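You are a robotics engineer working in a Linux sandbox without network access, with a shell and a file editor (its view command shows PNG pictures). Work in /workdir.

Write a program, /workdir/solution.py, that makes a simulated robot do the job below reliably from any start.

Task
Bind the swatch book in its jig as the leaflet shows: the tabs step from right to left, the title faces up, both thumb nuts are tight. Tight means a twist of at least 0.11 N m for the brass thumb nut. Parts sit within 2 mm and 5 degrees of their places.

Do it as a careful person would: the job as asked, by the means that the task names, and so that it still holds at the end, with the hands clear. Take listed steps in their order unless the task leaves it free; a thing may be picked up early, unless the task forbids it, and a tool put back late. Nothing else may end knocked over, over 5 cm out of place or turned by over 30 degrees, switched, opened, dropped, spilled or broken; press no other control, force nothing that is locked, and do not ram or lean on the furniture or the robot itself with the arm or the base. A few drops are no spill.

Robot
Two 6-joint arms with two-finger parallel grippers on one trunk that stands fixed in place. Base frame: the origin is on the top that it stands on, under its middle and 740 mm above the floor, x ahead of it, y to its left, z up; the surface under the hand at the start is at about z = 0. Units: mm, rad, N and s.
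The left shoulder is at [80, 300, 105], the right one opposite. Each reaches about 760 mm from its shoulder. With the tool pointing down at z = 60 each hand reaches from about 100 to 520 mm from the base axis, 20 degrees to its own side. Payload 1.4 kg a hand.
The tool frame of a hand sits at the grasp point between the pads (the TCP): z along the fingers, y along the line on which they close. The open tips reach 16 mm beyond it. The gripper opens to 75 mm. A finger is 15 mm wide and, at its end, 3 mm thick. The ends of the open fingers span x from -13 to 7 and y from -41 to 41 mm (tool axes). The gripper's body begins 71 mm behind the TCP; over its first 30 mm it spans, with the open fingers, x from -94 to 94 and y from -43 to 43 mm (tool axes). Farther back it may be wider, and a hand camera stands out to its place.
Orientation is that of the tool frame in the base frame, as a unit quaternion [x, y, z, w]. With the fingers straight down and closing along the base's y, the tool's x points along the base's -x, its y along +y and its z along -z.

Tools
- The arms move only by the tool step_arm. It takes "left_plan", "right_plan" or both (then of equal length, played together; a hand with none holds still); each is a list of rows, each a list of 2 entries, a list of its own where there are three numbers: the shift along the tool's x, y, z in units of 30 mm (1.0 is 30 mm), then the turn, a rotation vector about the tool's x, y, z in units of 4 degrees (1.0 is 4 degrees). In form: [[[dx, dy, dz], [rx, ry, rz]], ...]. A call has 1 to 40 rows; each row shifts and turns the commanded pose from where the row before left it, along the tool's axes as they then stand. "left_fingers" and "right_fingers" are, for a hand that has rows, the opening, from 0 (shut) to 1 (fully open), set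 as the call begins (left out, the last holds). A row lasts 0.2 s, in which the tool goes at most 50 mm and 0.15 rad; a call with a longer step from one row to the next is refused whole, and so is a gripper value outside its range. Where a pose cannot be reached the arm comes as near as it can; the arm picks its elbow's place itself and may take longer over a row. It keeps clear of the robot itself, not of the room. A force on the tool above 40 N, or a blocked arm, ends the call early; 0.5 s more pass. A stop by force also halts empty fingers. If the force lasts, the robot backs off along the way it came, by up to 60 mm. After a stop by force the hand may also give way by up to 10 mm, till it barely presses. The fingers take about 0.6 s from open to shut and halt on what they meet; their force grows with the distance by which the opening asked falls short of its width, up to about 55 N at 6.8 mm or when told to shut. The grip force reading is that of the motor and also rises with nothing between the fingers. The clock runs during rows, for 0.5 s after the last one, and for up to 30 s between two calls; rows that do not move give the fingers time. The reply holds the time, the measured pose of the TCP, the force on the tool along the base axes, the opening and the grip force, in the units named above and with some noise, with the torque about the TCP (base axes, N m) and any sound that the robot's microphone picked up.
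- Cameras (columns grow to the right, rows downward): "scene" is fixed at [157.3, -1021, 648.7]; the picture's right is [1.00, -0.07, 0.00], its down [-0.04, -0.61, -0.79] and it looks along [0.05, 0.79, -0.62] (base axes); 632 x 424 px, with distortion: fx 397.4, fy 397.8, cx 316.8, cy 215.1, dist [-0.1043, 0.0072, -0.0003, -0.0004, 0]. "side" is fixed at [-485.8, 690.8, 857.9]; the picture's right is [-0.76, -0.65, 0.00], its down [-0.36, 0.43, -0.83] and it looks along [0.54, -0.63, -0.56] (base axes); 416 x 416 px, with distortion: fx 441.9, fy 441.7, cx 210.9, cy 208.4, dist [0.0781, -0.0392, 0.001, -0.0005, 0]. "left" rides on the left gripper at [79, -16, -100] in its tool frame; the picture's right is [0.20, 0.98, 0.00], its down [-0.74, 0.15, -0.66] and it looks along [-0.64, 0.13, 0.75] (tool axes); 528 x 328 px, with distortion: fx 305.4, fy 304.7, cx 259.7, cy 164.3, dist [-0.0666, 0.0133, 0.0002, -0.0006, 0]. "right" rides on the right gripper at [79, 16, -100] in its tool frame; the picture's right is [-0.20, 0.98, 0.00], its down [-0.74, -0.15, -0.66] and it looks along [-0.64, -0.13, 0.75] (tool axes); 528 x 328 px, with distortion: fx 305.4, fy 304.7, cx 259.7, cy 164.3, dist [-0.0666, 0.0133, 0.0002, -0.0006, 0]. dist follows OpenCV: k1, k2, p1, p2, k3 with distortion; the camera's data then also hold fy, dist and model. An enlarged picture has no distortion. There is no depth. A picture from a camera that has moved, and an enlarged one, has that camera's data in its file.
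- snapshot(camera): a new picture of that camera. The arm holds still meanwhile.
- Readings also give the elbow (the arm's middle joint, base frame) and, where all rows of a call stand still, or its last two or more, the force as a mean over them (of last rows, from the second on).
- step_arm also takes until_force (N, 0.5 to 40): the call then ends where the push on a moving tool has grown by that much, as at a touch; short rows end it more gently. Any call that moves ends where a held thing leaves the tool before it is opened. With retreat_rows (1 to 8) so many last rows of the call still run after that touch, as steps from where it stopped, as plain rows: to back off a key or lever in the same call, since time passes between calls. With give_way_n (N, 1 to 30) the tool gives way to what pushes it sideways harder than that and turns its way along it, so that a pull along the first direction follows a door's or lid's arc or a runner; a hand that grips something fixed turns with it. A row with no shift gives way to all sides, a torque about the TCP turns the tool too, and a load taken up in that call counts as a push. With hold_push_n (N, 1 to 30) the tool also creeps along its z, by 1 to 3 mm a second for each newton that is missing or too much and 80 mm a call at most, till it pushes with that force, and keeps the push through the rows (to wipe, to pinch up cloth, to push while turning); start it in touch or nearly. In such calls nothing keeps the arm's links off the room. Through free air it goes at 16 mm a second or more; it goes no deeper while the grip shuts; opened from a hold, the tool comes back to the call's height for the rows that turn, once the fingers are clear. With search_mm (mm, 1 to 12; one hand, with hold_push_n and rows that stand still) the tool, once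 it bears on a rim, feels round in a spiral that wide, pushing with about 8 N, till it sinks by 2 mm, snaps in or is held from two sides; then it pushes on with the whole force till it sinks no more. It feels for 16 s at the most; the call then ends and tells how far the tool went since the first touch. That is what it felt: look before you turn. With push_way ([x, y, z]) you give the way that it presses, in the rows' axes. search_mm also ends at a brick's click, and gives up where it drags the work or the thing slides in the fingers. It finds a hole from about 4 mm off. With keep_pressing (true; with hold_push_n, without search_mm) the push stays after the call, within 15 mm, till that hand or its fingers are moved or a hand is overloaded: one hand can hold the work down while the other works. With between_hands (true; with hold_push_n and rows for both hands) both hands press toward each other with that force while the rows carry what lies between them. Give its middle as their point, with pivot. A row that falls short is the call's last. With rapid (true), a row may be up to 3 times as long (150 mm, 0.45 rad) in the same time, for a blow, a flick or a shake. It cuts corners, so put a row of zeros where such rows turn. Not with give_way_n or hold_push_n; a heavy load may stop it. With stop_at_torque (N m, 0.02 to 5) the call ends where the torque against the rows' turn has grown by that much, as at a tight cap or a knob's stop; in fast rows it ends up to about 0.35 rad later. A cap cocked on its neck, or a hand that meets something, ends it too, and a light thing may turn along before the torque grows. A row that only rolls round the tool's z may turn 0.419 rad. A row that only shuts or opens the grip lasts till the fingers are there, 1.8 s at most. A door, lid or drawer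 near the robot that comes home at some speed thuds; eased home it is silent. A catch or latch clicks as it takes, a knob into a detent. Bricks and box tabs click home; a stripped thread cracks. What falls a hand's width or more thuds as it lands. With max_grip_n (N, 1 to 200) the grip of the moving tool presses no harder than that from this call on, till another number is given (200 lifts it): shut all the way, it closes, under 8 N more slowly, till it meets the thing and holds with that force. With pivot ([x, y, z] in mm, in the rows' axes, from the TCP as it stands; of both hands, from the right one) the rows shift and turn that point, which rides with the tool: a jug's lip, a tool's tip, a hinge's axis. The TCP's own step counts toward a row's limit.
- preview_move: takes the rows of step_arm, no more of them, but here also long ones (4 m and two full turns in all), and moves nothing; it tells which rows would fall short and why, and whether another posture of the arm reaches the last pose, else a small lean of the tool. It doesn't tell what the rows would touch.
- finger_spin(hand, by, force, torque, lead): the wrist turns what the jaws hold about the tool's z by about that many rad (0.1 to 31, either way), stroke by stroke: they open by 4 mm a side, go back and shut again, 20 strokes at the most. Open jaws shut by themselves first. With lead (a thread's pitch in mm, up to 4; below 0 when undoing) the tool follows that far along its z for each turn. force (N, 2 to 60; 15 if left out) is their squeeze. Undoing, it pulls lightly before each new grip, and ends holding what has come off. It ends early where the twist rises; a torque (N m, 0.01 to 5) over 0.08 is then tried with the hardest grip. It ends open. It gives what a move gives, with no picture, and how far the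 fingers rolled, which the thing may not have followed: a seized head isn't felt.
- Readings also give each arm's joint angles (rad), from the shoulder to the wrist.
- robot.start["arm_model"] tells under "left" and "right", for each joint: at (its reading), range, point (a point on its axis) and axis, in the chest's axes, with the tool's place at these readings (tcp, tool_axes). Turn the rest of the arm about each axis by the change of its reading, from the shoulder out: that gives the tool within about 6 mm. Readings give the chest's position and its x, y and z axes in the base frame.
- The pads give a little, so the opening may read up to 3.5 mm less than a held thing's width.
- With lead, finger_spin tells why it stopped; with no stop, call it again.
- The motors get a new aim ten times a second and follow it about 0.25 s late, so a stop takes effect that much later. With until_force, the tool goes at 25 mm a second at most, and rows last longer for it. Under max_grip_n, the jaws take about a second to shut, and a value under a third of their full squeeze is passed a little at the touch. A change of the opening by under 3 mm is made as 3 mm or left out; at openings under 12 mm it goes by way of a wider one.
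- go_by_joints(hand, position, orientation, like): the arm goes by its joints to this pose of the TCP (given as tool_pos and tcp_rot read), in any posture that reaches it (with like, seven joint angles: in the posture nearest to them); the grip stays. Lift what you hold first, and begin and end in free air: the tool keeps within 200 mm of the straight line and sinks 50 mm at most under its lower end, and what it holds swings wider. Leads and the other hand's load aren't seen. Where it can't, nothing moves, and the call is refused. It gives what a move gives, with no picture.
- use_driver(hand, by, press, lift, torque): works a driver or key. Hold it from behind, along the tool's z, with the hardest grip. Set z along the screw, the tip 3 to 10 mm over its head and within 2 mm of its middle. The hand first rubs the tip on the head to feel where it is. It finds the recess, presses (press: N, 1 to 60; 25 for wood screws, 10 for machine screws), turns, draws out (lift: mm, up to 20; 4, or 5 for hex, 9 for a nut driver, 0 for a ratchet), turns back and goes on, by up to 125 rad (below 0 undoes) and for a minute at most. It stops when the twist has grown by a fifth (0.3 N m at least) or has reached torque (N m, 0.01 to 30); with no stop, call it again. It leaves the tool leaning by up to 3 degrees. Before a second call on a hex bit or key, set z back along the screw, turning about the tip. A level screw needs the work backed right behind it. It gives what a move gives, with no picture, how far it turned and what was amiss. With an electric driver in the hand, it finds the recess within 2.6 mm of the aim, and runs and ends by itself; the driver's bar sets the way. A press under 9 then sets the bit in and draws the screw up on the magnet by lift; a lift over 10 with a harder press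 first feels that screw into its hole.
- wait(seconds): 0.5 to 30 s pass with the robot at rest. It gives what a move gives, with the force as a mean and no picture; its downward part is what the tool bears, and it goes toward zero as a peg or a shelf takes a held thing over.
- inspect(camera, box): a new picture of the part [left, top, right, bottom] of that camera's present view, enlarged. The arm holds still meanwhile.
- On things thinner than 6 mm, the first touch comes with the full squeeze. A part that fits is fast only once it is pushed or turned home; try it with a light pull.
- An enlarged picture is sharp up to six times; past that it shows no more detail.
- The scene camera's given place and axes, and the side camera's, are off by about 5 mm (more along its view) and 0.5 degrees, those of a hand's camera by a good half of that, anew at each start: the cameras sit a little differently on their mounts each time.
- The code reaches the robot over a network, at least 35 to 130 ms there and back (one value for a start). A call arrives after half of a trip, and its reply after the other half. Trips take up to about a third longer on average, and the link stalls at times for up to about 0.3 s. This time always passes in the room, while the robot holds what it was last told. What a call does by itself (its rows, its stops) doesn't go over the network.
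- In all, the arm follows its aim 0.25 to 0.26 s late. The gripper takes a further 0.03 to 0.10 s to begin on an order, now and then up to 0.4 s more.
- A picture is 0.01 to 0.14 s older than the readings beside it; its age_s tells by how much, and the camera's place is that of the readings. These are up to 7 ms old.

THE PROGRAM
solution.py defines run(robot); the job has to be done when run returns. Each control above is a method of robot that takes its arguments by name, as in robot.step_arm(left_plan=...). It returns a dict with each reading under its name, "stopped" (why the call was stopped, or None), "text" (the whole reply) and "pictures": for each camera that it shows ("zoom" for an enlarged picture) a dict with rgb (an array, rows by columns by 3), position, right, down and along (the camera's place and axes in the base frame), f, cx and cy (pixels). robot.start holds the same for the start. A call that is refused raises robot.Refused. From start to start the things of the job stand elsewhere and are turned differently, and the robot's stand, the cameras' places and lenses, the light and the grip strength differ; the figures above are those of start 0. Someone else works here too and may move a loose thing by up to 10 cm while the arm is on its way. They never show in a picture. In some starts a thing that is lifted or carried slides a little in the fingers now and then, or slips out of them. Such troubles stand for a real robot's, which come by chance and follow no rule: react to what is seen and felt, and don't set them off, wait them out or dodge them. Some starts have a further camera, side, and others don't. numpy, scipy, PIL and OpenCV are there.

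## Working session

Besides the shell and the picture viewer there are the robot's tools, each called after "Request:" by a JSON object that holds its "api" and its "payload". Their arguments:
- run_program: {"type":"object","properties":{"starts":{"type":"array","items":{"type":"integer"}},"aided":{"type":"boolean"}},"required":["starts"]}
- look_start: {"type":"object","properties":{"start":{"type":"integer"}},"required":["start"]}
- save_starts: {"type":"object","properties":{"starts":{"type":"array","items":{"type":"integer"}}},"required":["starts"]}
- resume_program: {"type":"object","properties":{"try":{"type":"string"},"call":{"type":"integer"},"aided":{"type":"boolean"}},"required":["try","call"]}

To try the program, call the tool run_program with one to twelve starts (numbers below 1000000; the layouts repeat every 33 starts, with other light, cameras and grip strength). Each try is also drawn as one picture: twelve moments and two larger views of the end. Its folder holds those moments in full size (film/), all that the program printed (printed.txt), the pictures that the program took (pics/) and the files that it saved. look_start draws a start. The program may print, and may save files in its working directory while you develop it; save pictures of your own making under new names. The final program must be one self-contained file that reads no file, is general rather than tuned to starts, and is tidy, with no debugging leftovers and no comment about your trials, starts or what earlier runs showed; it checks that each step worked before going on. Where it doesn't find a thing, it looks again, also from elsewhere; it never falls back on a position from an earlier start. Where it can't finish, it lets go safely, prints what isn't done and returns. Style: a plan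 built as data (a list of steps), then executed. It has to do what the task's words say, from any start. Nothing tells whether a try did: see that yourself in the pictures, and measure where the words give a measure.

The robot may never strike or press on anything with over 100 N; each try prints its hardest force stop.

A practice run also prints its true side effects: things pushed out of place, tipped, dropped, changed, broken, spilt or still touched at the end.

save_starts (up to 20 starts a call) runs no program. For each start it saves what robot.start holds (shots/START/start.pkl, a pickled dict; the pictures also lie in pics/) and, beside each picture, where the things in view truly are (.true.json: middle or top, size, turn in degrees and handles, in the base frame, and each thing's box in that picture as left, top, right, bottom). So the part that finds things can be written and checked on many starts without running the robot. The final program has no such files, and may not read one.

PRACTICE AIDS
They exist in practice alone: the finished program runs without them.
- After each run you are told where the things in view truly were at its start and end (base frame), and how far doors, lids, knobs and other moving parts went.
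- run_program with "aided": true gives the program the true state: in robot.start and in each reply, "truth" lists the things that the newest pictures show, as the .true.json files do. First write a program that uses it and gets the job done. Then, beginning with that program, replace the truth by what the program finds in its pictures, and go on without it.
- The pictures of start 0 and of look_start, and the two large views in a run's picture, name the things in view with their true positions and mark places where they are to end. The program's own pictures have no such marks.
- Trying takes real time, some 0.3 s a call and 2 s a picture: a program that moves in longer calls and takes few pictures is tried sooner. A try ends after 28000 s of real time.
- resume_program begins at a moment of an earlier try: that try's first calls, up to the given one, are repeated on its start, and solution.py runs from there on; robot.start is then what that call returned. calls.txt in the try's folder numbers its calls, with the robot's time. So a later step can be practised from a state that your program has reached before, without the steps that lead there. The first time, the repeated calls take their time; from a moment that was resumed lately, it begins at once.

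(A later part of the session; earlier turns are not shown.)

View /workdir/v/m.png

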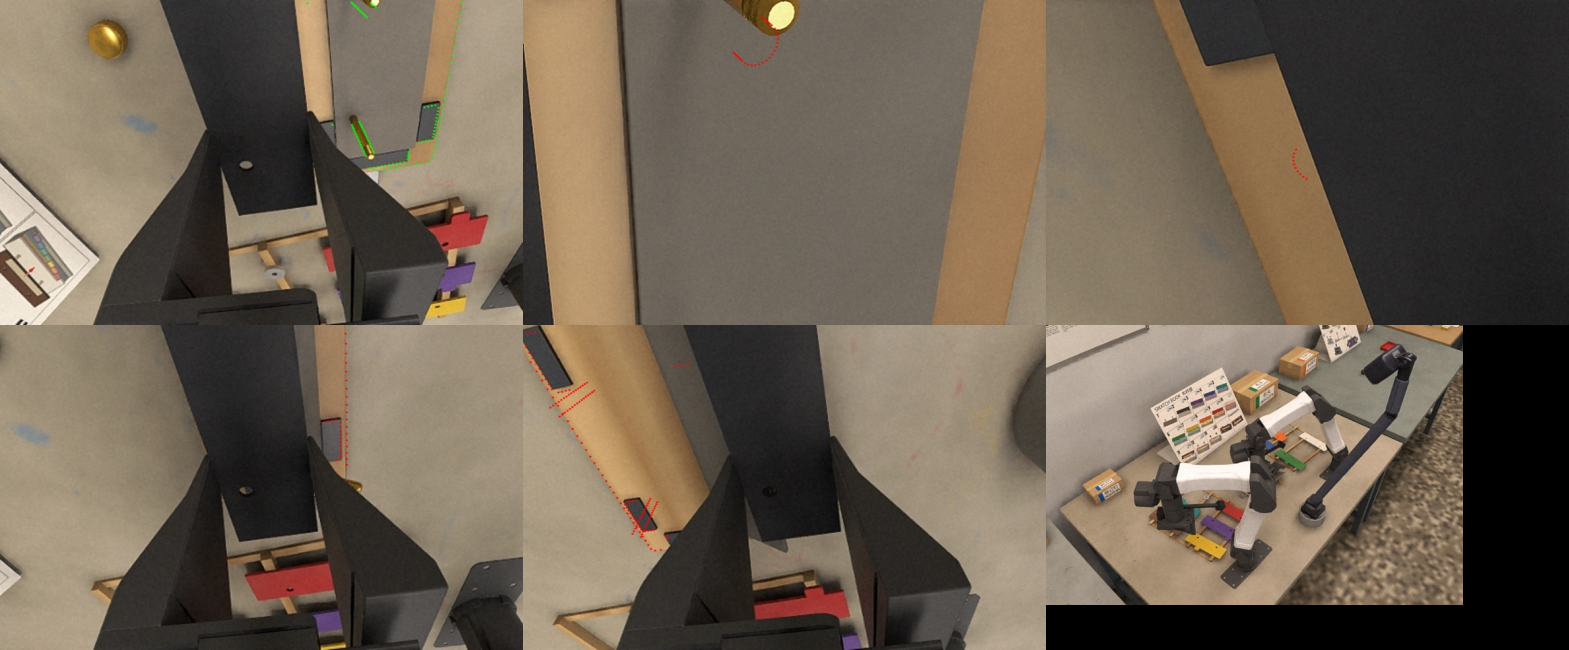

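```bash
cd /workdir && wc -l src/p*.py && cat src/p1.py src/p2.py
```

```text
  136 src/p1.py
  263 src/p2.py
  214 src/p3.py
  170 src/p4.py
  189 src/p5.py
  132 src/p6.py
  365 src/p7.py
   63 src/p8.py
 1532 total
"""Bind the swatch book: nine boards, the front cover, two washers and two thumb nuts go on the jig's posts.

Lengths are in mm and angles in rad. A pose is a 4 x 4 matrix. The frame of a part lies in the middle of its
underside; a board's x runs along it and its y points to the edge with the holes, as do the jig's.
"""
from collections import namedtuple

import cv2
import numpy as np
from scipy.spatial.transform import Rotation

# ---------------------------------------------------------------- geometry

DEG = np.pi / 180


def turn(vector):
    return cv2.Rodrigues(np.array(vector, float))[0]


def turn_vector(matrix):
    return Rotation.from_matrix(matrix).as_rotvec()


def pose(axes, position):
    result = np.eye(4)
    result[:3, :3], result[:3, 3] = axes, position
    return result


def shift(x=0.0, y=0.0, z=0.0, yaw=0.0):
    return pose(turn([0, 0, yaw]), (x, y, z))


def nudge(six):
    """The pose of a small shift and turn, given as six numbers."""
    return pose(turn(six[3:]), six[:3])


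def offset(place):
    return np.r_[place[:3, 3], turn_vector(place[:3, :3])]


def inv(place):
    return pose(place[:3, :3].T, -place[:3, :3].T @ place[:3, 3])


def carry(place, points):
    return np.asarray(points, float) @ place[:3, :3].T + place[:3, 3]


def yaw_of(place):
    return np.arctan2(place[1, 0], place[0, 0])


def levelled(place, z=None):
    return shift(place[0, 3], place[1, 3], place[2, 3] if z is None else z, yaw_of(place))


def lean_of(place):
    return np.arccos(np.clip(place[2, 2], -1, 1))


def apart(one, other):
    return np.linalg.norm(one[:2, 3] - other[:2, 3])


def unit(vectors):
    return vectors / (np.linalg.norm(vectors, axis=-1, keepdims=True) + 1e-12)


def box_corners(low, high):
    return np.array([(x, y, z) for x in (low[0], high[0]) for y in (low[1], high[1]) for z in (low[2], high[2])], float)


class Chain:
    """The kinematics of one arm, in the joint angles that it reads."""

    JOINTS = [0, 1, 3, 4, 5, 6]

    def __init__(self, start, side):
        model = start['arm_model'][side]
        chest = pose(np.array(start['chest axes']).T, start['chest position'])
        self.zero = np.array(model['at'])[self.JOINTS]
        self.limits = np.array(model['range'])[self.JOINTS].T
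        self.points = carry(chest, np.array(model['point'])[self.JOINTS])
        self.axes = unit(np.array(model['axis'])[self.JOINTS] @ chest[:3, :3].T)
        self.tool = chest @ pose(Rotation.from_matrix(np.array(model['tool_axes']).T).as_matrix(), model['tcp'])
        self.foot = self.points[0, :2]

    def motion(self, q):
        """The tool's pose, and how it shifts and turns with each joint."""
        axes, points, place = np.empty((6, 3)), np.empty((6, 3)), np.eye(4)
        for i in range(6):
            axes[i], points[i] = place[:3, :3] @ self.axes[i], carry(place, self.points[i])
            bend = turn(self.axes[i] * (q[i] - self.zero[i]))
            place = place @ pose(bend, self.points[i] - bend @ self.points[i])
        place = place @ self.tool
        return place, np.vstack([np.cross(axes, place[:3, 3] - points).T, axes.T])

    def forward(self, q):
        return self.motion(q)[0]

    def inverse(self, targets):
        """The joint angles, elbow up, for one pose of the tool or for many; NaN where the arm is too short."""
        def flat(vectors, outward):
            return (vectors[..., :2] * outward).sum(-1) + 1j * vectors[..., 2]

        def angles(tool):
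            centre = (tool @ np.r_[wrist, 1])[..., :3] - (*self.foot, 0)
            outward = unit(centre[..., :2])
            across = np.stack([-outward[..., 1], outward[..., 0], 0 * outward[..., 0]], -1)
            x, z = tool[..., :3, 0], tool[..., :3, 2]
            swing = unit(np.cross(across, z))
            return (flat(centre, outward), np.arctan2(outward[..., 1], outward[..., 0]), np.angle(-flat(swing, outward)),
                    np.arcsin((z * across).sum(-1)), np.arctan2((x * np.cross(z, swing)).sum(-1), (x * swing).sum(-1)))

        wrist = carry(inv(self.tool), self.points[5] + self.axes[5] * ((self.points[4] - self.points[5]) @ self.axes[5]))
        centre0, *home = angles(self.tool)
        centre, *wanted = angles(targets)
        bearing, pitch, sway, roll = (new - old for new, old in zip(wanted, home))
        shoulder, elbow, hand = flat(self.points[1:4] - (*self.foot, 0), np.array([np.cos(home[0]), np.sin(home[0])]))
        span = centre + (hand - centre0) * np.exp(1j * pitch) - shoulder
        upper, fore = abs(elbow - shoulder), abs(hand - elbow)
        with np.errstate(invalid='ignore'):
            arm = upper * np.exp(1j * (np.angle(span) + np.arccos((upper ** 2 + abs(span) ** 2 - fore ** 2) / (2 * upper * abs(span)))))
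            first, second = np.angle(arm / (elbow - shoulder)), np.angle((span - arm) / (hand - elbow))
        signs = np.sign([self.axes[0, 2], 1, 1, 1, self.axes[4] @ np.cross(self.axes[1], self.tool[:3, 2]), self.axes[5] @ self.tool[:3, 2]])
        q = self.zero + signs * np.stack([bearing, -first, first - second, second - pitch, -sway, roll], -1)
        return (q + np.pi) % (2 * np.pi) - np.pi

    def slack(self, q):
        """How far the joints are from their nearest limit."""
        return np.nan_to_num(np.minimum(q - self.limits[0], self.limits[1] - q).min(-1), nan=-1.0)


# ---------------------------------------------------------------- shapes

BOARD = np.array([150.0, 44.0, 3.0])
HOLES = np.array([[-40.0, 10.0, 0.0], [40.0, 10.0, 0.0]])
HOLE_RADIUS = 3.25
TAB_WIDTH, TAB_DEPTH, TAB_PITCH = 16.0, 12.0, 16.75
WASHER = np.array([22.0, 22.0, 4.0])
NUT = np.array([20.0, 20.0, 12.0])
POSTS = np.array([[-40.0, 16.0, 51.5], [40.0, 16.0, 51.5]])
POST_TOP = POSTS[0, 2]
BACK_COVER_TOP = 10.5
SLAT_TOP = 12.0
FINGER_END = 16.0
WIDE_ASIDES, CLOSE_ASIDES = (70, -78), (-24, 52)


def layer(count):
    """The height of the stack with so many boards on the back cover."""
    return BACK_COVER_TOP + count * BOARD[2]


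def line(start, end, count, trim=0.06):
    """Points on an edge, each with the edge's direction there."""
    start, end = np.array(start, float), np.array(end, float)
    along = np.linspace(trim, 1 - trim, count)[:, None]
    return np.c_[start + along * (end - start), np.tile(unit(end - start), (count, 1))]


def arc(centre, radius, count, middle=0.0, span=2 * np.pi):
    angle = middle + span * ((np.arange(count) + 0.5) / count - 0.5)
    cos, sin, zero = np.cos(angle), np.sin(angle), np.zeros(count)
    return np.c_[np.array(centre, float) + radius * np.c_[cos, sin, zero], -sin, cos, zero]


def rim(low, high, eye, step):
    """The outline of a flat box: the top edge of each side, or its bottom edge where the eye sees that side."""
    corners = np.array([(low[0], low[1]), (high[0], low[1]), (high[0], high[1]), (low[0], high[1])], float)
    edges = []
    for start, end in zip(corners, np.roll(corners, -1, 0)):
        way = end - start
        z = low[2] if (eye[:2] - start) @ (way[1], -way[0]) > 0 else high[2]
        length = np.linalg.norm(way)
        edges.append(line((*start, z), (*end, z), max(2, int(length / step)), 2.5 / length))
    return np.vstack(edges)


def tab_box(tab):
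    return (tab - TAB_WIDTH / 2, -BOARD[1] / 2 - TAB_DEPTH, 0), (tab + TAB_WIDTH / 2, -BOARD[1] / 2, BOARD[2])


def plain_outline(eye):
    """What all boards have in common."""
    return np.vstack([rim(BOARD * (-0.5, -0.5, 0), BOARD * (0.5, 0.5, 1), eye, 4)]
                     + [arc(hole + (0, 0, BOARD[2]), HOLE_RADIUS, 16) for hole in HOLES])


def board_outline(tab):
    """A board with its tab at that x, or with None the front cover and its title."""
    def outline(eye):
        if tab is None:
            body = rim(BOARD * (-0.5, -0.5, 0), BOARD * (0.5, 0.5, 1), eye, 4)
            body = body[(body[:, 1] > -21.9) | (np.abs(body[:, 0]) > 58)]
            mark = rim((-55.4, -20.85, BOARD[2]), (55.4, -2.6, BOARD[2]), eye, 3)
        else:
            body = plain_outline(eye)
            body = body[(body[:, 1] > -21.9) | (np.abs(body[:, 0] - tab) > TAB_WIDTH / 2 + 1.5)]
            mark = rim(*tab_box(tab), eye, 3)
            mark = mark[mark[:, 1] < -22.1]
        return np.vstack([body, mark])
    return outline


def washer_outline(eye):
    return np.vstack([arc((0, 0, WASHER[2]), WASHER[0] / 2, 40), arc((0, 0, WASHER[2]), 2.9, 20)])


def nut_outline(eye):
    """The nut's silhouette, through the middle of its knurl."""
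    facing = np.arctan2(eye[1], eye[0])
    flank = 9.95 * unit(np.cross((0, 0, 1), eye))
    return np.vstack([arc((0, 0, 0), 9.65, 36, facing, 2.8), arc((0, 0, 9.6), 9.65, 36, facing + np.pi, 2.8),
                      line(flank, flank + (0, 0, 9.6), 6, 0.15), line(-flank, -flank + (0, 0, 9.6), 6, 0.15)])


def posts_outline(eye):
    """The silhouettes of the posts' ends."""
    edges = []
    for foot in POSTS * (1, 1, 0):
        away = foot - eye
        flank = 2.5 * unit(np.cross((0, 0, 1), away))
        edges += [arc(foot + (0, 0, 49.6), 2.5, 16, np.arctan2(away[1], away[0]), 3)]
        edges += [line(foot + side + (0, 0, 45), foot + side + (0, 0, 49.4), 8) for side in (flank, -flank)]
    return np.vstack(edges)


def unhidden(edges, eye, low, high):
    """The edge points that a box does not hide from the eye."""
    sight = eye - edges[:, :3]
    sight[np.abs(sight) < 1e-9] = 1e-9
    first, second = (low - edges[:, :3]) / sight, (high - edges[:, :3]) / sight
    enters, leaves = np.minimum(first, second).max(1), np.maximum(first, second).min(1)
    return edges[(leaves <= np.maximum(enters, 0)) | (enters >= 1)]


def jig_outline(tabs):
    """The parts of the jig that show beside a stack of boards with these tabs."""
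    def outline(eye):
        edges = [rim((-95, -45, 8), (95, 45, 8), eye, 5)]
        for post, end in zip(POSTS, (-1, 1)):
            block = rim((75.5, -24, 10.6), (87.6, 24, 10.6), eye, 3)
            edges.append(block[block[:, 0] > 75.6] * (end, 1, 1, end, 1, 1))
            block = rim((40, 28.5, 10.6), (70, 40.5, 10.6), eye, 3)
            edges += [block[block[:, 1] > 28.6] * (end, side, 1, end, side, 1) for side in (-1, 1)]
            across = 2.5 * unit(np.cross((0, 0, 1), eye - post))
            edges += [line(post * (1, 1, 0) + (0, 0, 12) + flank, post - (0, 0, 3) + flank, 16) for flank in (across, -across)]
        edges = np.vstack(edges)
        boxes = [((-75, -16, 0), (75, 28, layer(len(tabs))))] if tabs else []
        boxes += [tab_box(tab) + np.array((0, 6, layer(k))) for k, tab in enumerate(tabs) if tab is not None]
        for low, high in boxes:
            edges = unhidden(edges, eye, np.add(low, (-1.2, -1.2, 0)), np.add(high, (1.2, 1.2, 0.5)))
        return edges
    return outline


def finger_outline(gap):
    """The ends of both fingers in the tool's frame."""
    one = np.vstack([line((5.83, 2.97, 14), (5.97, 5.69, -2), 12, 0), line((2, 0, 16.26), (-5, 0, 16.26), 6, 0),
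                     line((-8.02, 0, 14), (-26.69, 0, -10), 12, 0), line((5.78, 1.4, 16), (5.78, 2.2, 16), 4, 0)])
    one[:, 1] += gap / 2
    return lambda eye: np.vstack([one, one * (1, -1, 1, 1, -1, 1)])


def finger_solids(gap):
    """Convex pieces, in the tool's frame, that cover the fingers and the gripper's body."""
    end = np.array([(6, 0, 16.3), (6, 3, 16), (-7, 0, 16.3), (-7, 3, 16), (6, 0, -3), (6, 6, -3), (-21, 0, -3)], float)
    root = np.array([(6, 0, -3), (6, 6, -3), (-21, 0, -3), (-62, 0, -55), (6, 0, -62), (6, 24, -60), (6, 21, -49),
                     (-62, 14, -62)], float)
    pieces = [(piece + (0, gap / 2, 0)) * (1, side, 1) for piece in (end, root) for side in (-1, 1)]
    return pieces + [box_corners((-90, -45, -75), (8, 45, -68))]


# ---------------------------------------------------------------- pictures and edge fitting

Fit = namedtuple('Fit', 'place change prior spread share count')


def variances(*sigmas):
    return np.diag(np.square(sigmas))


def camera_of(picture):
    return pose(Rotation.from_matrix(np.c_[picture['right'], picture['down'], picture['along']]).as_matrix(), picture['position'])


class View:
    """One picture with its lens, and a mask of what the hand hides in it."""

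    def __init__(self, picture, arm):
        self.arm, self.q = arm, arm.q
        self.image = np.asarray(picture['rgb'], np.float32)
        self.size = np.array(self.image.shape[1::-1])
        self.focal = np.array([picture['f'], picture.get('fy', picture['f'])], float)
        self.centre = np.array([picture['cx'], picture['cy']], float)
        self.lens = np.array(picture.get('dist', np.zeros(5)), float)
        self.hidden = np.zeros(self.image.shape[:2], np.uint8)
        self.hues = 40 * np.log((self.image + 25) / (np.roll(self.image, 1, 2) + 25))

    @property
    def camera(self):
        return self.arm.tool_at(self.q) @ self.arm.mount

    def project(self, points):
        depth = np.maximum(points[..., 2], 1.0)
        x, y = points[..., 0] / depth, points[..., 1] / depth
        square = x * x + y * y
        k1, k2, p1, p2, k3 = self.lens
        bounded = np.minimum(square, 1.5)
        gain = 1 + bounded * (k1 + bounded * (k2 + bounded * k3))
        return self.centre + self.focal * np.stack([x * gain + 2 * p1 * x * y + p2 * (bounded + 2 * np.minimum(x * x, 1.5)),
                                                    y * gain + 2 * p2 * x * y + p1 * (bounded + 2 * np.minimum(y * y, 1.5))], -1)

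    def ground(self, pixels, z):
        """The points at that height of the room that the pixels show."""
        lens = np.array([[self.focal[0], 0, self.centre[0]], [0, self.focal[1], self.centre[1]], [0, 0, 1]])
        flat = cv2.undistortPoints(np.reshape(pixels, (-1, 1, 2)).astype(float), lens, self.lens)[:, 0]
        camera = self.camera
        rays = np.c_[flat, np.ones(len(flat))] @ camera[:3, :3].T
        return camera[:3, 3] + rays * (z - camera[2, 3]) / np.minimum(rays[:, 2:], -0.05)

    def pixels(self, points):
        """Where points of the room show."""
        return self.project(carry(inv(self.camera), points))

    def sample(self, pixels, image=None):
        pixels = np.atleast_3d(pixels.T).T.astype(np.float32)
        return cv2.remap(self.image if image is None else image, pixels[..., 0], pixels[..., 1], cv2.INTER_LINEAR,
                         borderMode=cv2.BORDER_REPLICATE)

    def shows(self, pixels):
        inside = ((pixels > 2) & (pixels < self.size - 3)).all(-1)
        return inside & (self.sample(pixels, self.hidden).reshape(inside.shape) == 0)

    def hide(self, solids, margin=1.2):
        """Mask convex solids, given by their corners in the camera's frame, with a margin in mm."""
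        for corners in solids:
            hull = cv2.convexHull(np.round(np.clip(self.project(corners), -8000, 8000)).astype(np.int32))
            width = 2 + margin * self.focal[0] / max(corners[:, 2].mean(), 100)
            cv2.fillConvexPoly(self.hidden, hull, 255)
            cv2.polylines(self.hidden, [hull], True, 255, int(2 * width))

    def edges_across(self, image, pixels, normals, reach):
        """Along each normal, where the colour steps and how strongly."""
        steps = np.arange(-np.ceil(reach) - 3, np.ceil(reach) + 3.01, 0.5)
        track = pixels[:, None] + steps[None, :, None] * normals[:, None]
        aside = np.c_[-normals[:, 1], normals[:, 0]][:, None]
        profile = sum(self.sample(track + k * aside, image) for k in (-1, 0, 1)) / 3
        taps = np.arange(-4, 5)
        kernel = taps * np.exp(-taps ** 2 / 4.0)
        slope = np.linalg.norm(cv2.filter2D(profile, -1, (2 * kernel / (kernel @ taps)).astype(np.float32)[None]), axis=2)
        before, here, after = slope[:, 5:-7], slope[:, 6:-6], slope[:, 7:-5]
        peak = (here > before) & (here >= after) & (here > 2.5)
        where = steps[6:-6] + 0.25 * (before - after) / np.minimum(before - 2 * here + after, -1e-6)
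        return np.where(peak, where, 1e3), np.where(peak, here, 0)


def fit_outline(view, expected, outline, reaches, doubt, start=None):
    """Move a thing's pose in the camera's frame till its outline lies on the edges that a view shows.

    reaches: how far, in mm, the edges are sought in each round. doubt: the covariance of the expected pose, along
    and about the thing's axes. The result has the new pose, its covariance, and the share and count of the
    outline's visible points that found their edge.
    """
    place, prior = expected if start is None else start, np.linalg.inv(doubt)
    image = view.hues if outline in (nut_outline, posts_outline) else view.image
    for reach in reaches:
        edges = outline(inv(place)[:3, 3])
        edges = edges[view.shows(view.project(carry(place, edges[:, :3])))]
        if len(edges) < 6:
            return Fit(expected, np.zeros(6), doubt, doubt, 0.0, 0)
        model = edges[:, :3]
        points = carry(place, model)
        pixels = view.project(points)
        way = unit(view.project(points + 0.1 * edges[:, 3:] @ place[:3, :3].T) - pixels)
        normals = np.c_[-way[:, 1], way[:, 0]]
        scale = view.focal[0] / max(np.median(points[:, 2]), 50)
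        wide = max(1.5, reach * scale)
        where, strengths = view.edges_across(image, pixels, normals, wide)
        for _ in range(3):
            points = carry(place, model)
            miss = where - ((view.project(points) - pixels) * normals).sum(1)[:, None]
            best = np.arange(len(miss)), np.argmax(np.minimum(strengths, 15) * np.exp(-2 * (miss / wide) ** 2), 1)
            miss = miss[best]
            weight = np.maximum(0, 1 - (miss / wide) ** 2) ** 2 * np.minimum(strengths[best] / 8, 1)
            weight /= 0.6 ** 2 + (0.2 * scale) ** 2 + (0.1 * wide) ** 2
            slope = normals * view.focal / points[:, 2:]
            slope = np.c_[slope, -(slope * points[:, :2]).sum(1) / points[:, 2]] @ place[:3, :3]
            jacobian = np.c_[slope, np.cross(model, slope)]
            weight_sum = prior + jacobian.T @ (jacobian * weight[:, None])
            pull = jacobian.T @ (weight * np.clip(miss, -wide, wide)) - prior @ offset(inv(expected) @ place)
            place = place @ nudge(np.linalg.solve(weight_sum, pull))
    found = int((np.abs(miss) < max(0.7, 0.3 * scale)).sum())
    return Fit(place, offset(inv(expected) @ place), doubt, np.linalg.inv(weight_sum), found / len(miss), found)
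```

```bash
cd /workdir && cat src/p3.py src/p4.py
```

```text
# ---------------------------------------------------------------- the arm

class Trouble(Exception):
    """A step did not work out."""


class Stopped(Trouble):
    """The robot ended a move early."""


STILL = [[[0, 0, 0], [0, 0, 0]]] * 4


class Arm:
    """One arm with its camera.

    The joints stop short of their command by a lag that depends on the way they last turned, and read off their
    true angles. Both are learnt during the work: the lag from the readings, the offsets from the pictures.
    """

    def __init__(self, robot, side):
        self.robot, self.side = robot, side
        self.chain = Chain(robot.start, side)
        self.errors = np.zeros(9)
        self.sag = np.zeros(6)
        self.friction = np.array([0.009, 0.018, 0.017, 0.02, 0.015, 0.017])
        self.way = np.ones(6)
        self.command = None
        self.blocked = []
        self.read(robot.start)
        self.first_view = View(robot.start['pictures'][side], self)
        self.mount = self.given_mount = inv(self.tool) @ camera_of(robot.start['pictures'][side])
        self.parked = False

    def read(self, reply):
        self.reply = reply
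        self.gap = reply[self.side + '_finger_gap']
        self.q = np.array(reply[self.side + '_joint angles'])[Chain.JOINTS]
        self.refine(pose(Rotation.from_quat(reply[self.side + '_tcp_rot']).as_matrix(), reply[self.side + '_tool_pos']), 0.0006)

    def refine(self, reading, doubt):
        """Correct the joint angles, which are good to so many rad, by a reading of the tool's pose."""
        place, jacobian = self.chain.motion(self.q)
        noise = np.repeat([0.1, 0.0007], 3)
        miss = np.r_[reading[:3, 3] - place[:3, 3], turn_vector(reading[:3, :3] @ place[:3, :3].T)] / noise
        jacobian = jacobian / noise[:, None]
        self.q = self.q + np.linalg.solve(jacobian.T @ jacobian + np.eye(6) / doubt ** 2, jacobian.T @ miss)

    def tool_at(self, q):
        return shift(*self.errors[6:]) @ self.chain.forward(q + self.errors[:6])

    @property
    def tool(self):
        return self.tool_at(self.q)

    def solve(self, targets):
        """The joint readings at which the tool truly has a pose."""
        return self.chain.inverse(shift(*-self.errors[6:]) @ targets) - self.errors[:6]

    def sensitivity(self, q, place):
        """How a fixed thing seems to shift and turn, in its own axes, with each of the arm's errors."""
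        jacobian = self.chain.motion(q + self.errors[:6])[1]
        jacobian[:3] += np.cross(jacobian[3:].T, place[:3, 3] - self.tool_at(q)[:3, 3]).T
        return -np.kron(np.eye(2), place[:3, :3].T) @ np.c_[jacobian, np.eye(6, 3)]

    def within_limits(self, q, margin=0.02):
        return np.clip(q, self.chain.limits[0] + margin, self.chain.limits[1] - margin)

    def synchronise(self):
        """Set the commanded pose to where the tool is, so that it is known again."""
        command = self.within_limits(self.q + self.sag)
        place = self.chain.forward(command)
        self.read(self.robot.go_by_joints(hand=self.side, position=place[:3, 3].tolist(),
                                          orientation=Rotation.from_matrix(place[:3, :3]).as_quat().tolist(),
                                          like=list(self.reply[self.side + '_joint angles'])))
        self.command = command

    def play(self, commands, speed=45.0, gap=None, **options):
        """Run the joint commands, at so many mm a row, and let the arm come to rest."""
        if self.command is None:
            self.synchronise()
        rows, command, last = [], self.command, self.chain.forward(self.command)
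        for goal in map(self.within_limits, commands):
            change = goal - command
            strides = np.array([self.chain.motion(command + change * k / 6)[1] @ change for k in range(7)]).reshape(7, 2, 3)
            count = int(1.05 * max((np.linalg.norm(strides, axis=2) / (speed, 0.13)).max(), np.abs(change).max() / 0.13)) + 1
            for k in range(count):
                place = self.chain.forward(command + change * (k + 1) / count)
                step = offset(inv(last) @ place)
                rows.append([(step[:3] / 30).tolist(), (step[3:] / (4 * DEG)).tolist()])
                last = place
            command = goal
        rows += STILL
        if gap is not None:
            options[self.side + '_fingers'] = min(1.0, gap / 75)
        self.command = None
        for k in range(0, len(rows), 40):
            self.read(self.robot.step_arm(**{self.side + '_plan': rows[k:k + 40]}, **options))
            extra = [l for l in self.reply['text'].split('\n') if not l.startswith(('time_s', 'left_', 'right_', 'chest', 'right joints allow', 'left joints allow'))]  # DEBUG
            if extra: dbg('TEXT', self.side, extra, self.q, command)  # DEBUG
            if self.reply['stopped']:
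                raise Stopped(f"the {self.side} arm was stopped: {self.reply['stopped']}")
            if 'out of reach' in self.reply['text']:
                self.blocked.append(self.tool_at(command))
                raise Trouble(f'the {self.side} arm fell short')
        if np.abs(self.q - command).max() > 0.15:
            dbg('ASTRAY', self.side, self.q, command, len(rows))  # DEBUG
            raise Trouble(f'the {self.side} arm did not follow')
        self.command = command

    def go(self, path, free=True, **options):
        """Take the joints through these readings, allowing for their lag, which a move in free air corrects."""
        if np.isnan(path).any():
            raise Trouble(f'the {self.side} arm cannot reach that far')
        self.parked = False
        commands, last = [], self.q
        for q in path:
            change = q - last
            self.way = np.where(np.abs(change) > 0.002, np.sign(change), self.way)
            commands.append(q + self.sag + self.way * self.friction)
            last = q
        self.play(commands, **options)
        if free:
            miss = np.clip(last - self.q, -0.02, 0.02) * (np.abs(change) > 0.008) * (self.command == commands[-1])
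            self.sag = self.sag + 0.5 * miss
            self.friction = self.friction + 0.15 * miss * self.way

    def overhead(self, target, height):
        """Joint readings with the tool at least that high over a pose; it leans outward where it must."""
        q = self.solve(shift(z=max(0, height - target[2, 3])) @ target)
        if np.isnan(q).any():
            q = self.solve(target) - (0, (height - target[2, 3]) / 400, 0, 0, 0, 0)
        return self.within_limits(q, 0.06)

    def travel(self, target, height=90, **options):
        """Up, across in an arc that keeps away from the arm's base, and down to a pose."""
        start, end = self.overhead(self.tool, height), self.overhead(target, height)
        middle = self.tool_at((start + end) / 2)
        outward = middle[:2, 3] - self.chain.foot
        bulge = max(0, 230 - np.linalg.norm(outward)) * min(1, np.abs(end - start).max())
        self.go([start, self.overhead(shift(*bulge * unit(outward)) @ middle, height), end, self.overhead(target, 0)], **options)

    def settle(self, target):
        """Come down to a pose from just above it, every joint turning the way it will turn further down."""
        goal = self.solve(target)
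        above = self.solve(shift(z=6) @ target)
        way = np.where([0, 1, 1, 1, 0, 0], np.sign(goal - above), 1)
        self.go([above - way * (0.012, 0.006, 0.006, 0.012, 0.012, 0.012), goal], speed=6)

    def line_up(self, path):
        """Come to the start of a path of joint readings, every joint turning the way it will turn along it."""
        self.go([path[0] - 0.012 * np.where(path[2] < path[0] - 0.002, -1, 1), path[0]], speed=6)

    def rise(self, height, speed=12):
        self.go([self.overhead(self.tool, self.tool[2, 3] + height)], speed=speed, free=False)

    def creep(self, target, speed=4):
        """A short move that carries on from the last one: each joint keeps the lag that it has."""
        change = self.solve(target) - self.q
        if np.isnan(change).any():
            raise Trouble(f'the {self.side} arm cannot reach that far')
        if self.command is None:
            self.synchronise()
        way = np.where(np.abs(change) > 0.005, np.sign(change), self.way)
        step = np.where(way * change > 0, change, 0) + (way - self.way) * self.friction
        self.way = way
        self.play([self.command + step], speed)

    def sink(self, target, give=4.0):
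        """Go down to a pose in short moves. Where something holds the tool back by so many mm, stop and tell so."""
        held_back = 0.0
        while (height := self.tool[2, 3] - target[2, 3]) > 0.5:
            aim = height - np.clip(0.6 * height, min(height, 2.5), 6)
            self.creep(shift(z=aim) @ target)
            held_back = max(0, held_back + self.tool[2, 3] - target[2, 3] - aim)
            dbg('     sink', aim, self.tool[:3, 3] - target[:3, 3], held_back, self.reply[self.side + '_ft_force'])  # DEBUG
            if held_back > give + (0 if self.reply[self.side + '_ft_force'][2] > 5.5 else 5):
                return False
        return True

    def grip(self, gap):
        self.read(self.robot.step_arm(**{self.side + '_plan': STILL, self.side + '_fingers': gap / 75}))
        if self.reply['stopped']:
            self.command = None

    def masked(self, picture):
        was = self.tool  # DEBUG
        self.refine(camera_of(picture) @ inv(self.given_mount), 0.003)
        if np.linalg.norm(self.tool[:3, 3] - was[:3, 3]) > 0.4: dbg('       crept', self.tool[:3, 3] - was[:3, 3])  # DEBUG
        view = View(picture, self)
        view.hide([carry(inv(self.mount), solid) for solid in finger_solids(self.gap)])
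        return view

    def look(self):
        return self.masked(self.robot.snapshot(camera=self.side)['pictures'][self.side])

    def zoom(self, point, width):
        """An enlarged picture of so many mm around a point of the room."""
        lens, point = self.first_view, carry(inv(self.tool @ self.mount), point)
        size = lens.size * np.clip(lens.focal[0] * width / point[2] / lens.size[0], 1 / 6, 1)
        corner = np.clip(lens.project(point) - size / 2, 0, lens.size - size)
        box = [int(side) for side in np.r_[corner, corner + size]]
        return self.masked(self.robot.inspect(camera=self.side, box=box)['pictures']['zoom'])

    def find_mount(self, view):
        """Find where the camera truly sits from the fingertips in a view."""
        doubt = variances(4, 4, 4, 0.005, 0.005, 0.005)
        fit = max((fit_outline(view, inv(self.mount) @ shift(x, y, z), finger_outline(self.gap), (3, 1.5, 0.7, 0.5), doubt)
                   for x in (-6, 0, 6) for y in (-4, 0, 4) for z in (-4, 4)), key=lambda fit: fit.count)
        if fit.share > 0.85:
            self.mount = inv(fit.place)
        return fit.share > 0.85


# ---------------------------------------------------------------- the things and the map

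class Thing:
    """A part or the jig. Its place is None till it has been found."""

    def __init__(self, name, kind, size, outline, tab=None):
        self.name, self.kind, self.size, self.outline, self.tab = name, kind, size, outline, tab
        self.place = self.missed_at = None
        self.loose = kind not in ('jig', 'posts')
        self.round = kind in ('washer', 'nut')
        self.support = SLAT_TOP if kind in ('board', 'washer') else 0.0

    def lose(self, place):
        self.place, self.missed_at, self.loose = None, place, True

    def covers(self, points, margin=0):
        """Which points of the room lie over it, or within a margin of it."""
        return (np.abs(carry(inv(self.place), points)[..., :2]) < self.size[:2] / 2 + margin).all(-1)

    def solids(self):
        """Convex pieces that cover it."""
        if self.kind != 'board':
            return [np.vstack([arc((0, 0, z), self.size[0] / 2, 16)[:, :3] for z in (0, self.size[2])])]
        body = box_corners(BOARD * (-0.5, -0.5, 0), BOARD * (0.5, 0.5, 1))
        return [body] if self.tab is None else [body, box_corners(*tab_box(self.tab))]


class Map:
    """A Kalman filter over the arms' errors and the places of all things."""

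    def __init__(self, arms, things):
        self.slots, end = {}, 0
        for member, size in [(arm, 9) for arm in arms] + [(thing, 6) for thing in things]:
            self.slots[member], end = slice(end, end + size), end + size
        self.spread = np.zeros((end, end))
        self.last_seen_from = {arm: arm.q for arm in arms}
        for arm in arms:
            self.loosen(arm, [0.03] * 6 + [8, 8, 4])

    def loosen(self, member, sigmas):
        self.spread[self.slots[member], self.slots[member]] += variances(*sigmas)

    def put(self, thing, place, sigmas):
        """Take a thing to be at a new place, give or take so much along and about its axes."""
        thing.place = place
        self.spread[self.slots[thing]] = self.spread[:, self.slots[thing]] = 0
        self.loosen(thing, sigmas)

    def effect(self, view, place, thing=None):
        effect = np.zeros((6, len(self.spread)))
        effect[:, self.slots[view.arm]] = view.arm.sensitivity(view.q, place)
        if thing:
            effect[:, self.slots[thing]] = np.eye(6)
        return effect

    def doubt(self, view, place, thing=None):
        """The covariance of a pose as that view's camera sees it."""
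        moved = min(1.0, np.abs(view.q - self.last_seen_from[view.arm]).max())
        self.last_seen_from[view.arm] = view.q
        self.loosen(view.arm, np.sqrt(moved) * np.repeat([0.004, 0.7], (6, 3)))
        effect = self.effect(view, place, thing)
        play = effect[:, self.slots[view.arm]] * np.repeat([0.0007, 0.1], (6, 3))
        return effect @ self.spread @ effect.T + play @ play.T

    def measure(self, view, thing, reaches, starts=(np.eye(4),), outline=None):
        """The best fit of a thing in a view, from several starts around its expected pose."""
        expected, doubt = inv(view.camera) @ thing.place, self.doubt(view, thing.place, thing)
        return max((fit_outline(view, expected, outline or thing.outline, reaches, doubt, expected @ start) for start in starts),
                   key=lambda fit: fit.count - 0.1 * surprise(fit))

    def correct(self, effect, doubt, change, spread=0.0):
        gain = self.spread @ effect.T @ np.linalg.inv(doubt)
        self.spread -= gain @ (doubt - spread) @ gain.T
        self.spread = (self.spread + self.spread.T) / 2
        change = gain @ change
        for member, slot in self.slots.items():
            if isinstance(member, Arm):
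                member.errors = member.errors + change[slot]
            elif member.place is not None:
                member.place = member.place @ nudge(change[slot])

    def learn(self, view, thing, fit):
        self.correct(self.effect(view, thing.place, thing), fit.prior, fit.change, fit.spread)
        if thing.loose:
            self.level(thing)

    def level(self, thing):
        """Take a thing to lie flat on the slats or on the table, if it seems to; its usual support is the likelier."""
        effect = np.eye(len(self.spread))[self.slots[thing]][2:5]
        doubt = effect @ self.spread @ effect.T + variances(0.2, 0.002, 0.002)
        misses = [offset(inv(thing.place) @ levelled(thing.place, z))[2:5] for z in (thing.support, SLAT_TOP - thing.support)]
        odds = [miss @ np.linalg.solve(doubt + variances(1.0, 0.02, 0.02), miss) for miss in misses] + np.array([0, 10])
        if odds.min() < 22:
            self.correct(effect, doubt, misses[odds.argmin()])


def surprise(fit):
    return fit.change @ np.linalg.solve(fit.prior, fit.change)


# ---------------------------------------------------------------- finding things

TABLE = np.stack(np.meshgrid(np.arange(-40, 760, 2.0), np.arange(-860, 660, 2.0), [0.0], indexing='ij'), -1)[:, :, 0]
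ANYWHERE = (40, 40, 8, 0.08, 0.08, 0.2)


def plain_patches(view, tolerance):
    """The borders, as points of the room, and the masks of the patches of even colour in a view."""
    smooth = cv2.GaussianBlur(np.log(view.image + 25), (0, 0), 1.0)
    slope = np.sqrt((cv2.Sobel(smooth, -1, 1, 0) ** 2 + cv2.Sobel(smooth, -1, 0, 1) ** 2).mean(2)) / 8
    even = (slope < tolerance + 1.5 * np.median(slope)) & (view.hidden == 0)
    count, labels, stats, _ = cv2.connectedComponentsWithStats(even.astype(np.uint8), connectivity=4)
    for label in 1 + np.flatnonzero(stats[1:, cv2.CC_STAT_AREA] > 300):
        mask = (labels == label).astype(np.uint8)
        border = max(cv2.findContours(mask, cv2.RETR_EXTERNAL, cv2.CHAIN_APPROX_SIMPLE)[0], key=len)
        yield view.ground(border, SLAT_TOP)[:, :2].astype(np.float32), mask


def oblong_guesses(view, width):
    """For each patch that may be the top of a board of that width, the poses that the board could have."""
    for tolerance in (0.01, 0.035):
        for border, _ in plain_patches(view, tolerance):
            centre, (long, short), angle = cv2.minAreaRect(border)
            if long < short:
                long, short, angle = short, long, angle + 90
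            if 95 < long < 175 and width - 24 < short < width + 22:
                spare = BOARD[0] - long - 6
                yield [shift(*centre, 0, angle * DEG + flip) @ shift(along, short / 2 + 3 - width / 2)
                       for flip in (0, np.pi) for along in ((0,) if spare < 8 else (-spare / 2, spare / 2))]


def recognise(view, place, boards):
    """Which board has that pose in the camera's frame: the one whose tab, or title, shows there."""
    def tone(xs, ys):
        pixels = view.project(carry(place, [(x, y, BOARD[2]) for x in xs for y in ys]))
        shown = view.shows(pixels)
        return np.median(np.log(view.sample(pixels[shown])[0] + 25), 0) if shown.mean() > 0.5 else np.full(3, np.nan)

    body = tone((-65, -55, -25, -10, 10, 25, 55, 65), [9])
    if np.linalg.norm(tone(range(-50, 51, 10), (-19, -12, -6)) - body) > 0.5:
        return next(board for board in boards if board.tab is None)
    matches = [board for board in boards if board.tab is not None
               and np.linalg.norm(tone(board.tab + np.array((-3.5, 0, 3.5)), (-25, -28, -30)) - body) < 0.2]
    return matches[0] if len(matches) == 1 else None


def round_guesses(view, kind):
    """Places for a washer, which is bluer than all around it, or for a nut, which is yellower."""
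    z, sign, least = (SLAT_TOP, 1, 0.05) if kind == 'washer' else (0, -1, 0.18)
    pixels = view.pixels(TABLE + (0, 0, z + 5))
    colour = np.log(view.sample(pixels) + 25)
    hue = sign * cv2.GaussianBlur(colour[..., 2] - colour[..., 0], (0, 0), 0.8)
    hue[~view.shows(pixels)] = np.nan
    ways = [np.array([np.cos(angle), np.sin(angle)]) for angle in np.arange(12) * np.pi / 6]
    steps = np.stack([np.roll(hue, np.round(3.3 * way).astype(int), (0, 1)) - np.roll(hue, np.round(8 * way).astype(int), (0, 1))
                      for way in ways])
    score = cv2.GaussianBlur(np.sort(np.nan_to_num(steps), 0)[2], (0, 0), 0.7)
    peaks = np.argwhere((score > least) & (score == cv2.dilate(score, np.ones((11, 11)))))
    return [shift(*TABLE[i, j, :2], z) for i, j in peaks]


def bare_table(view):
    """Where a view shows the bare table."""
    mask = np.zeros_like(view.hidden)
    for border, patch in plain_patches(view, 0.025):
        if cv2.contourArea(border) > 25000:
            mask |= patch
    pixels = view.pixels(TABLE)
    return view.shows(pixels) & (view.sample(pixels, mask) > 0)
```

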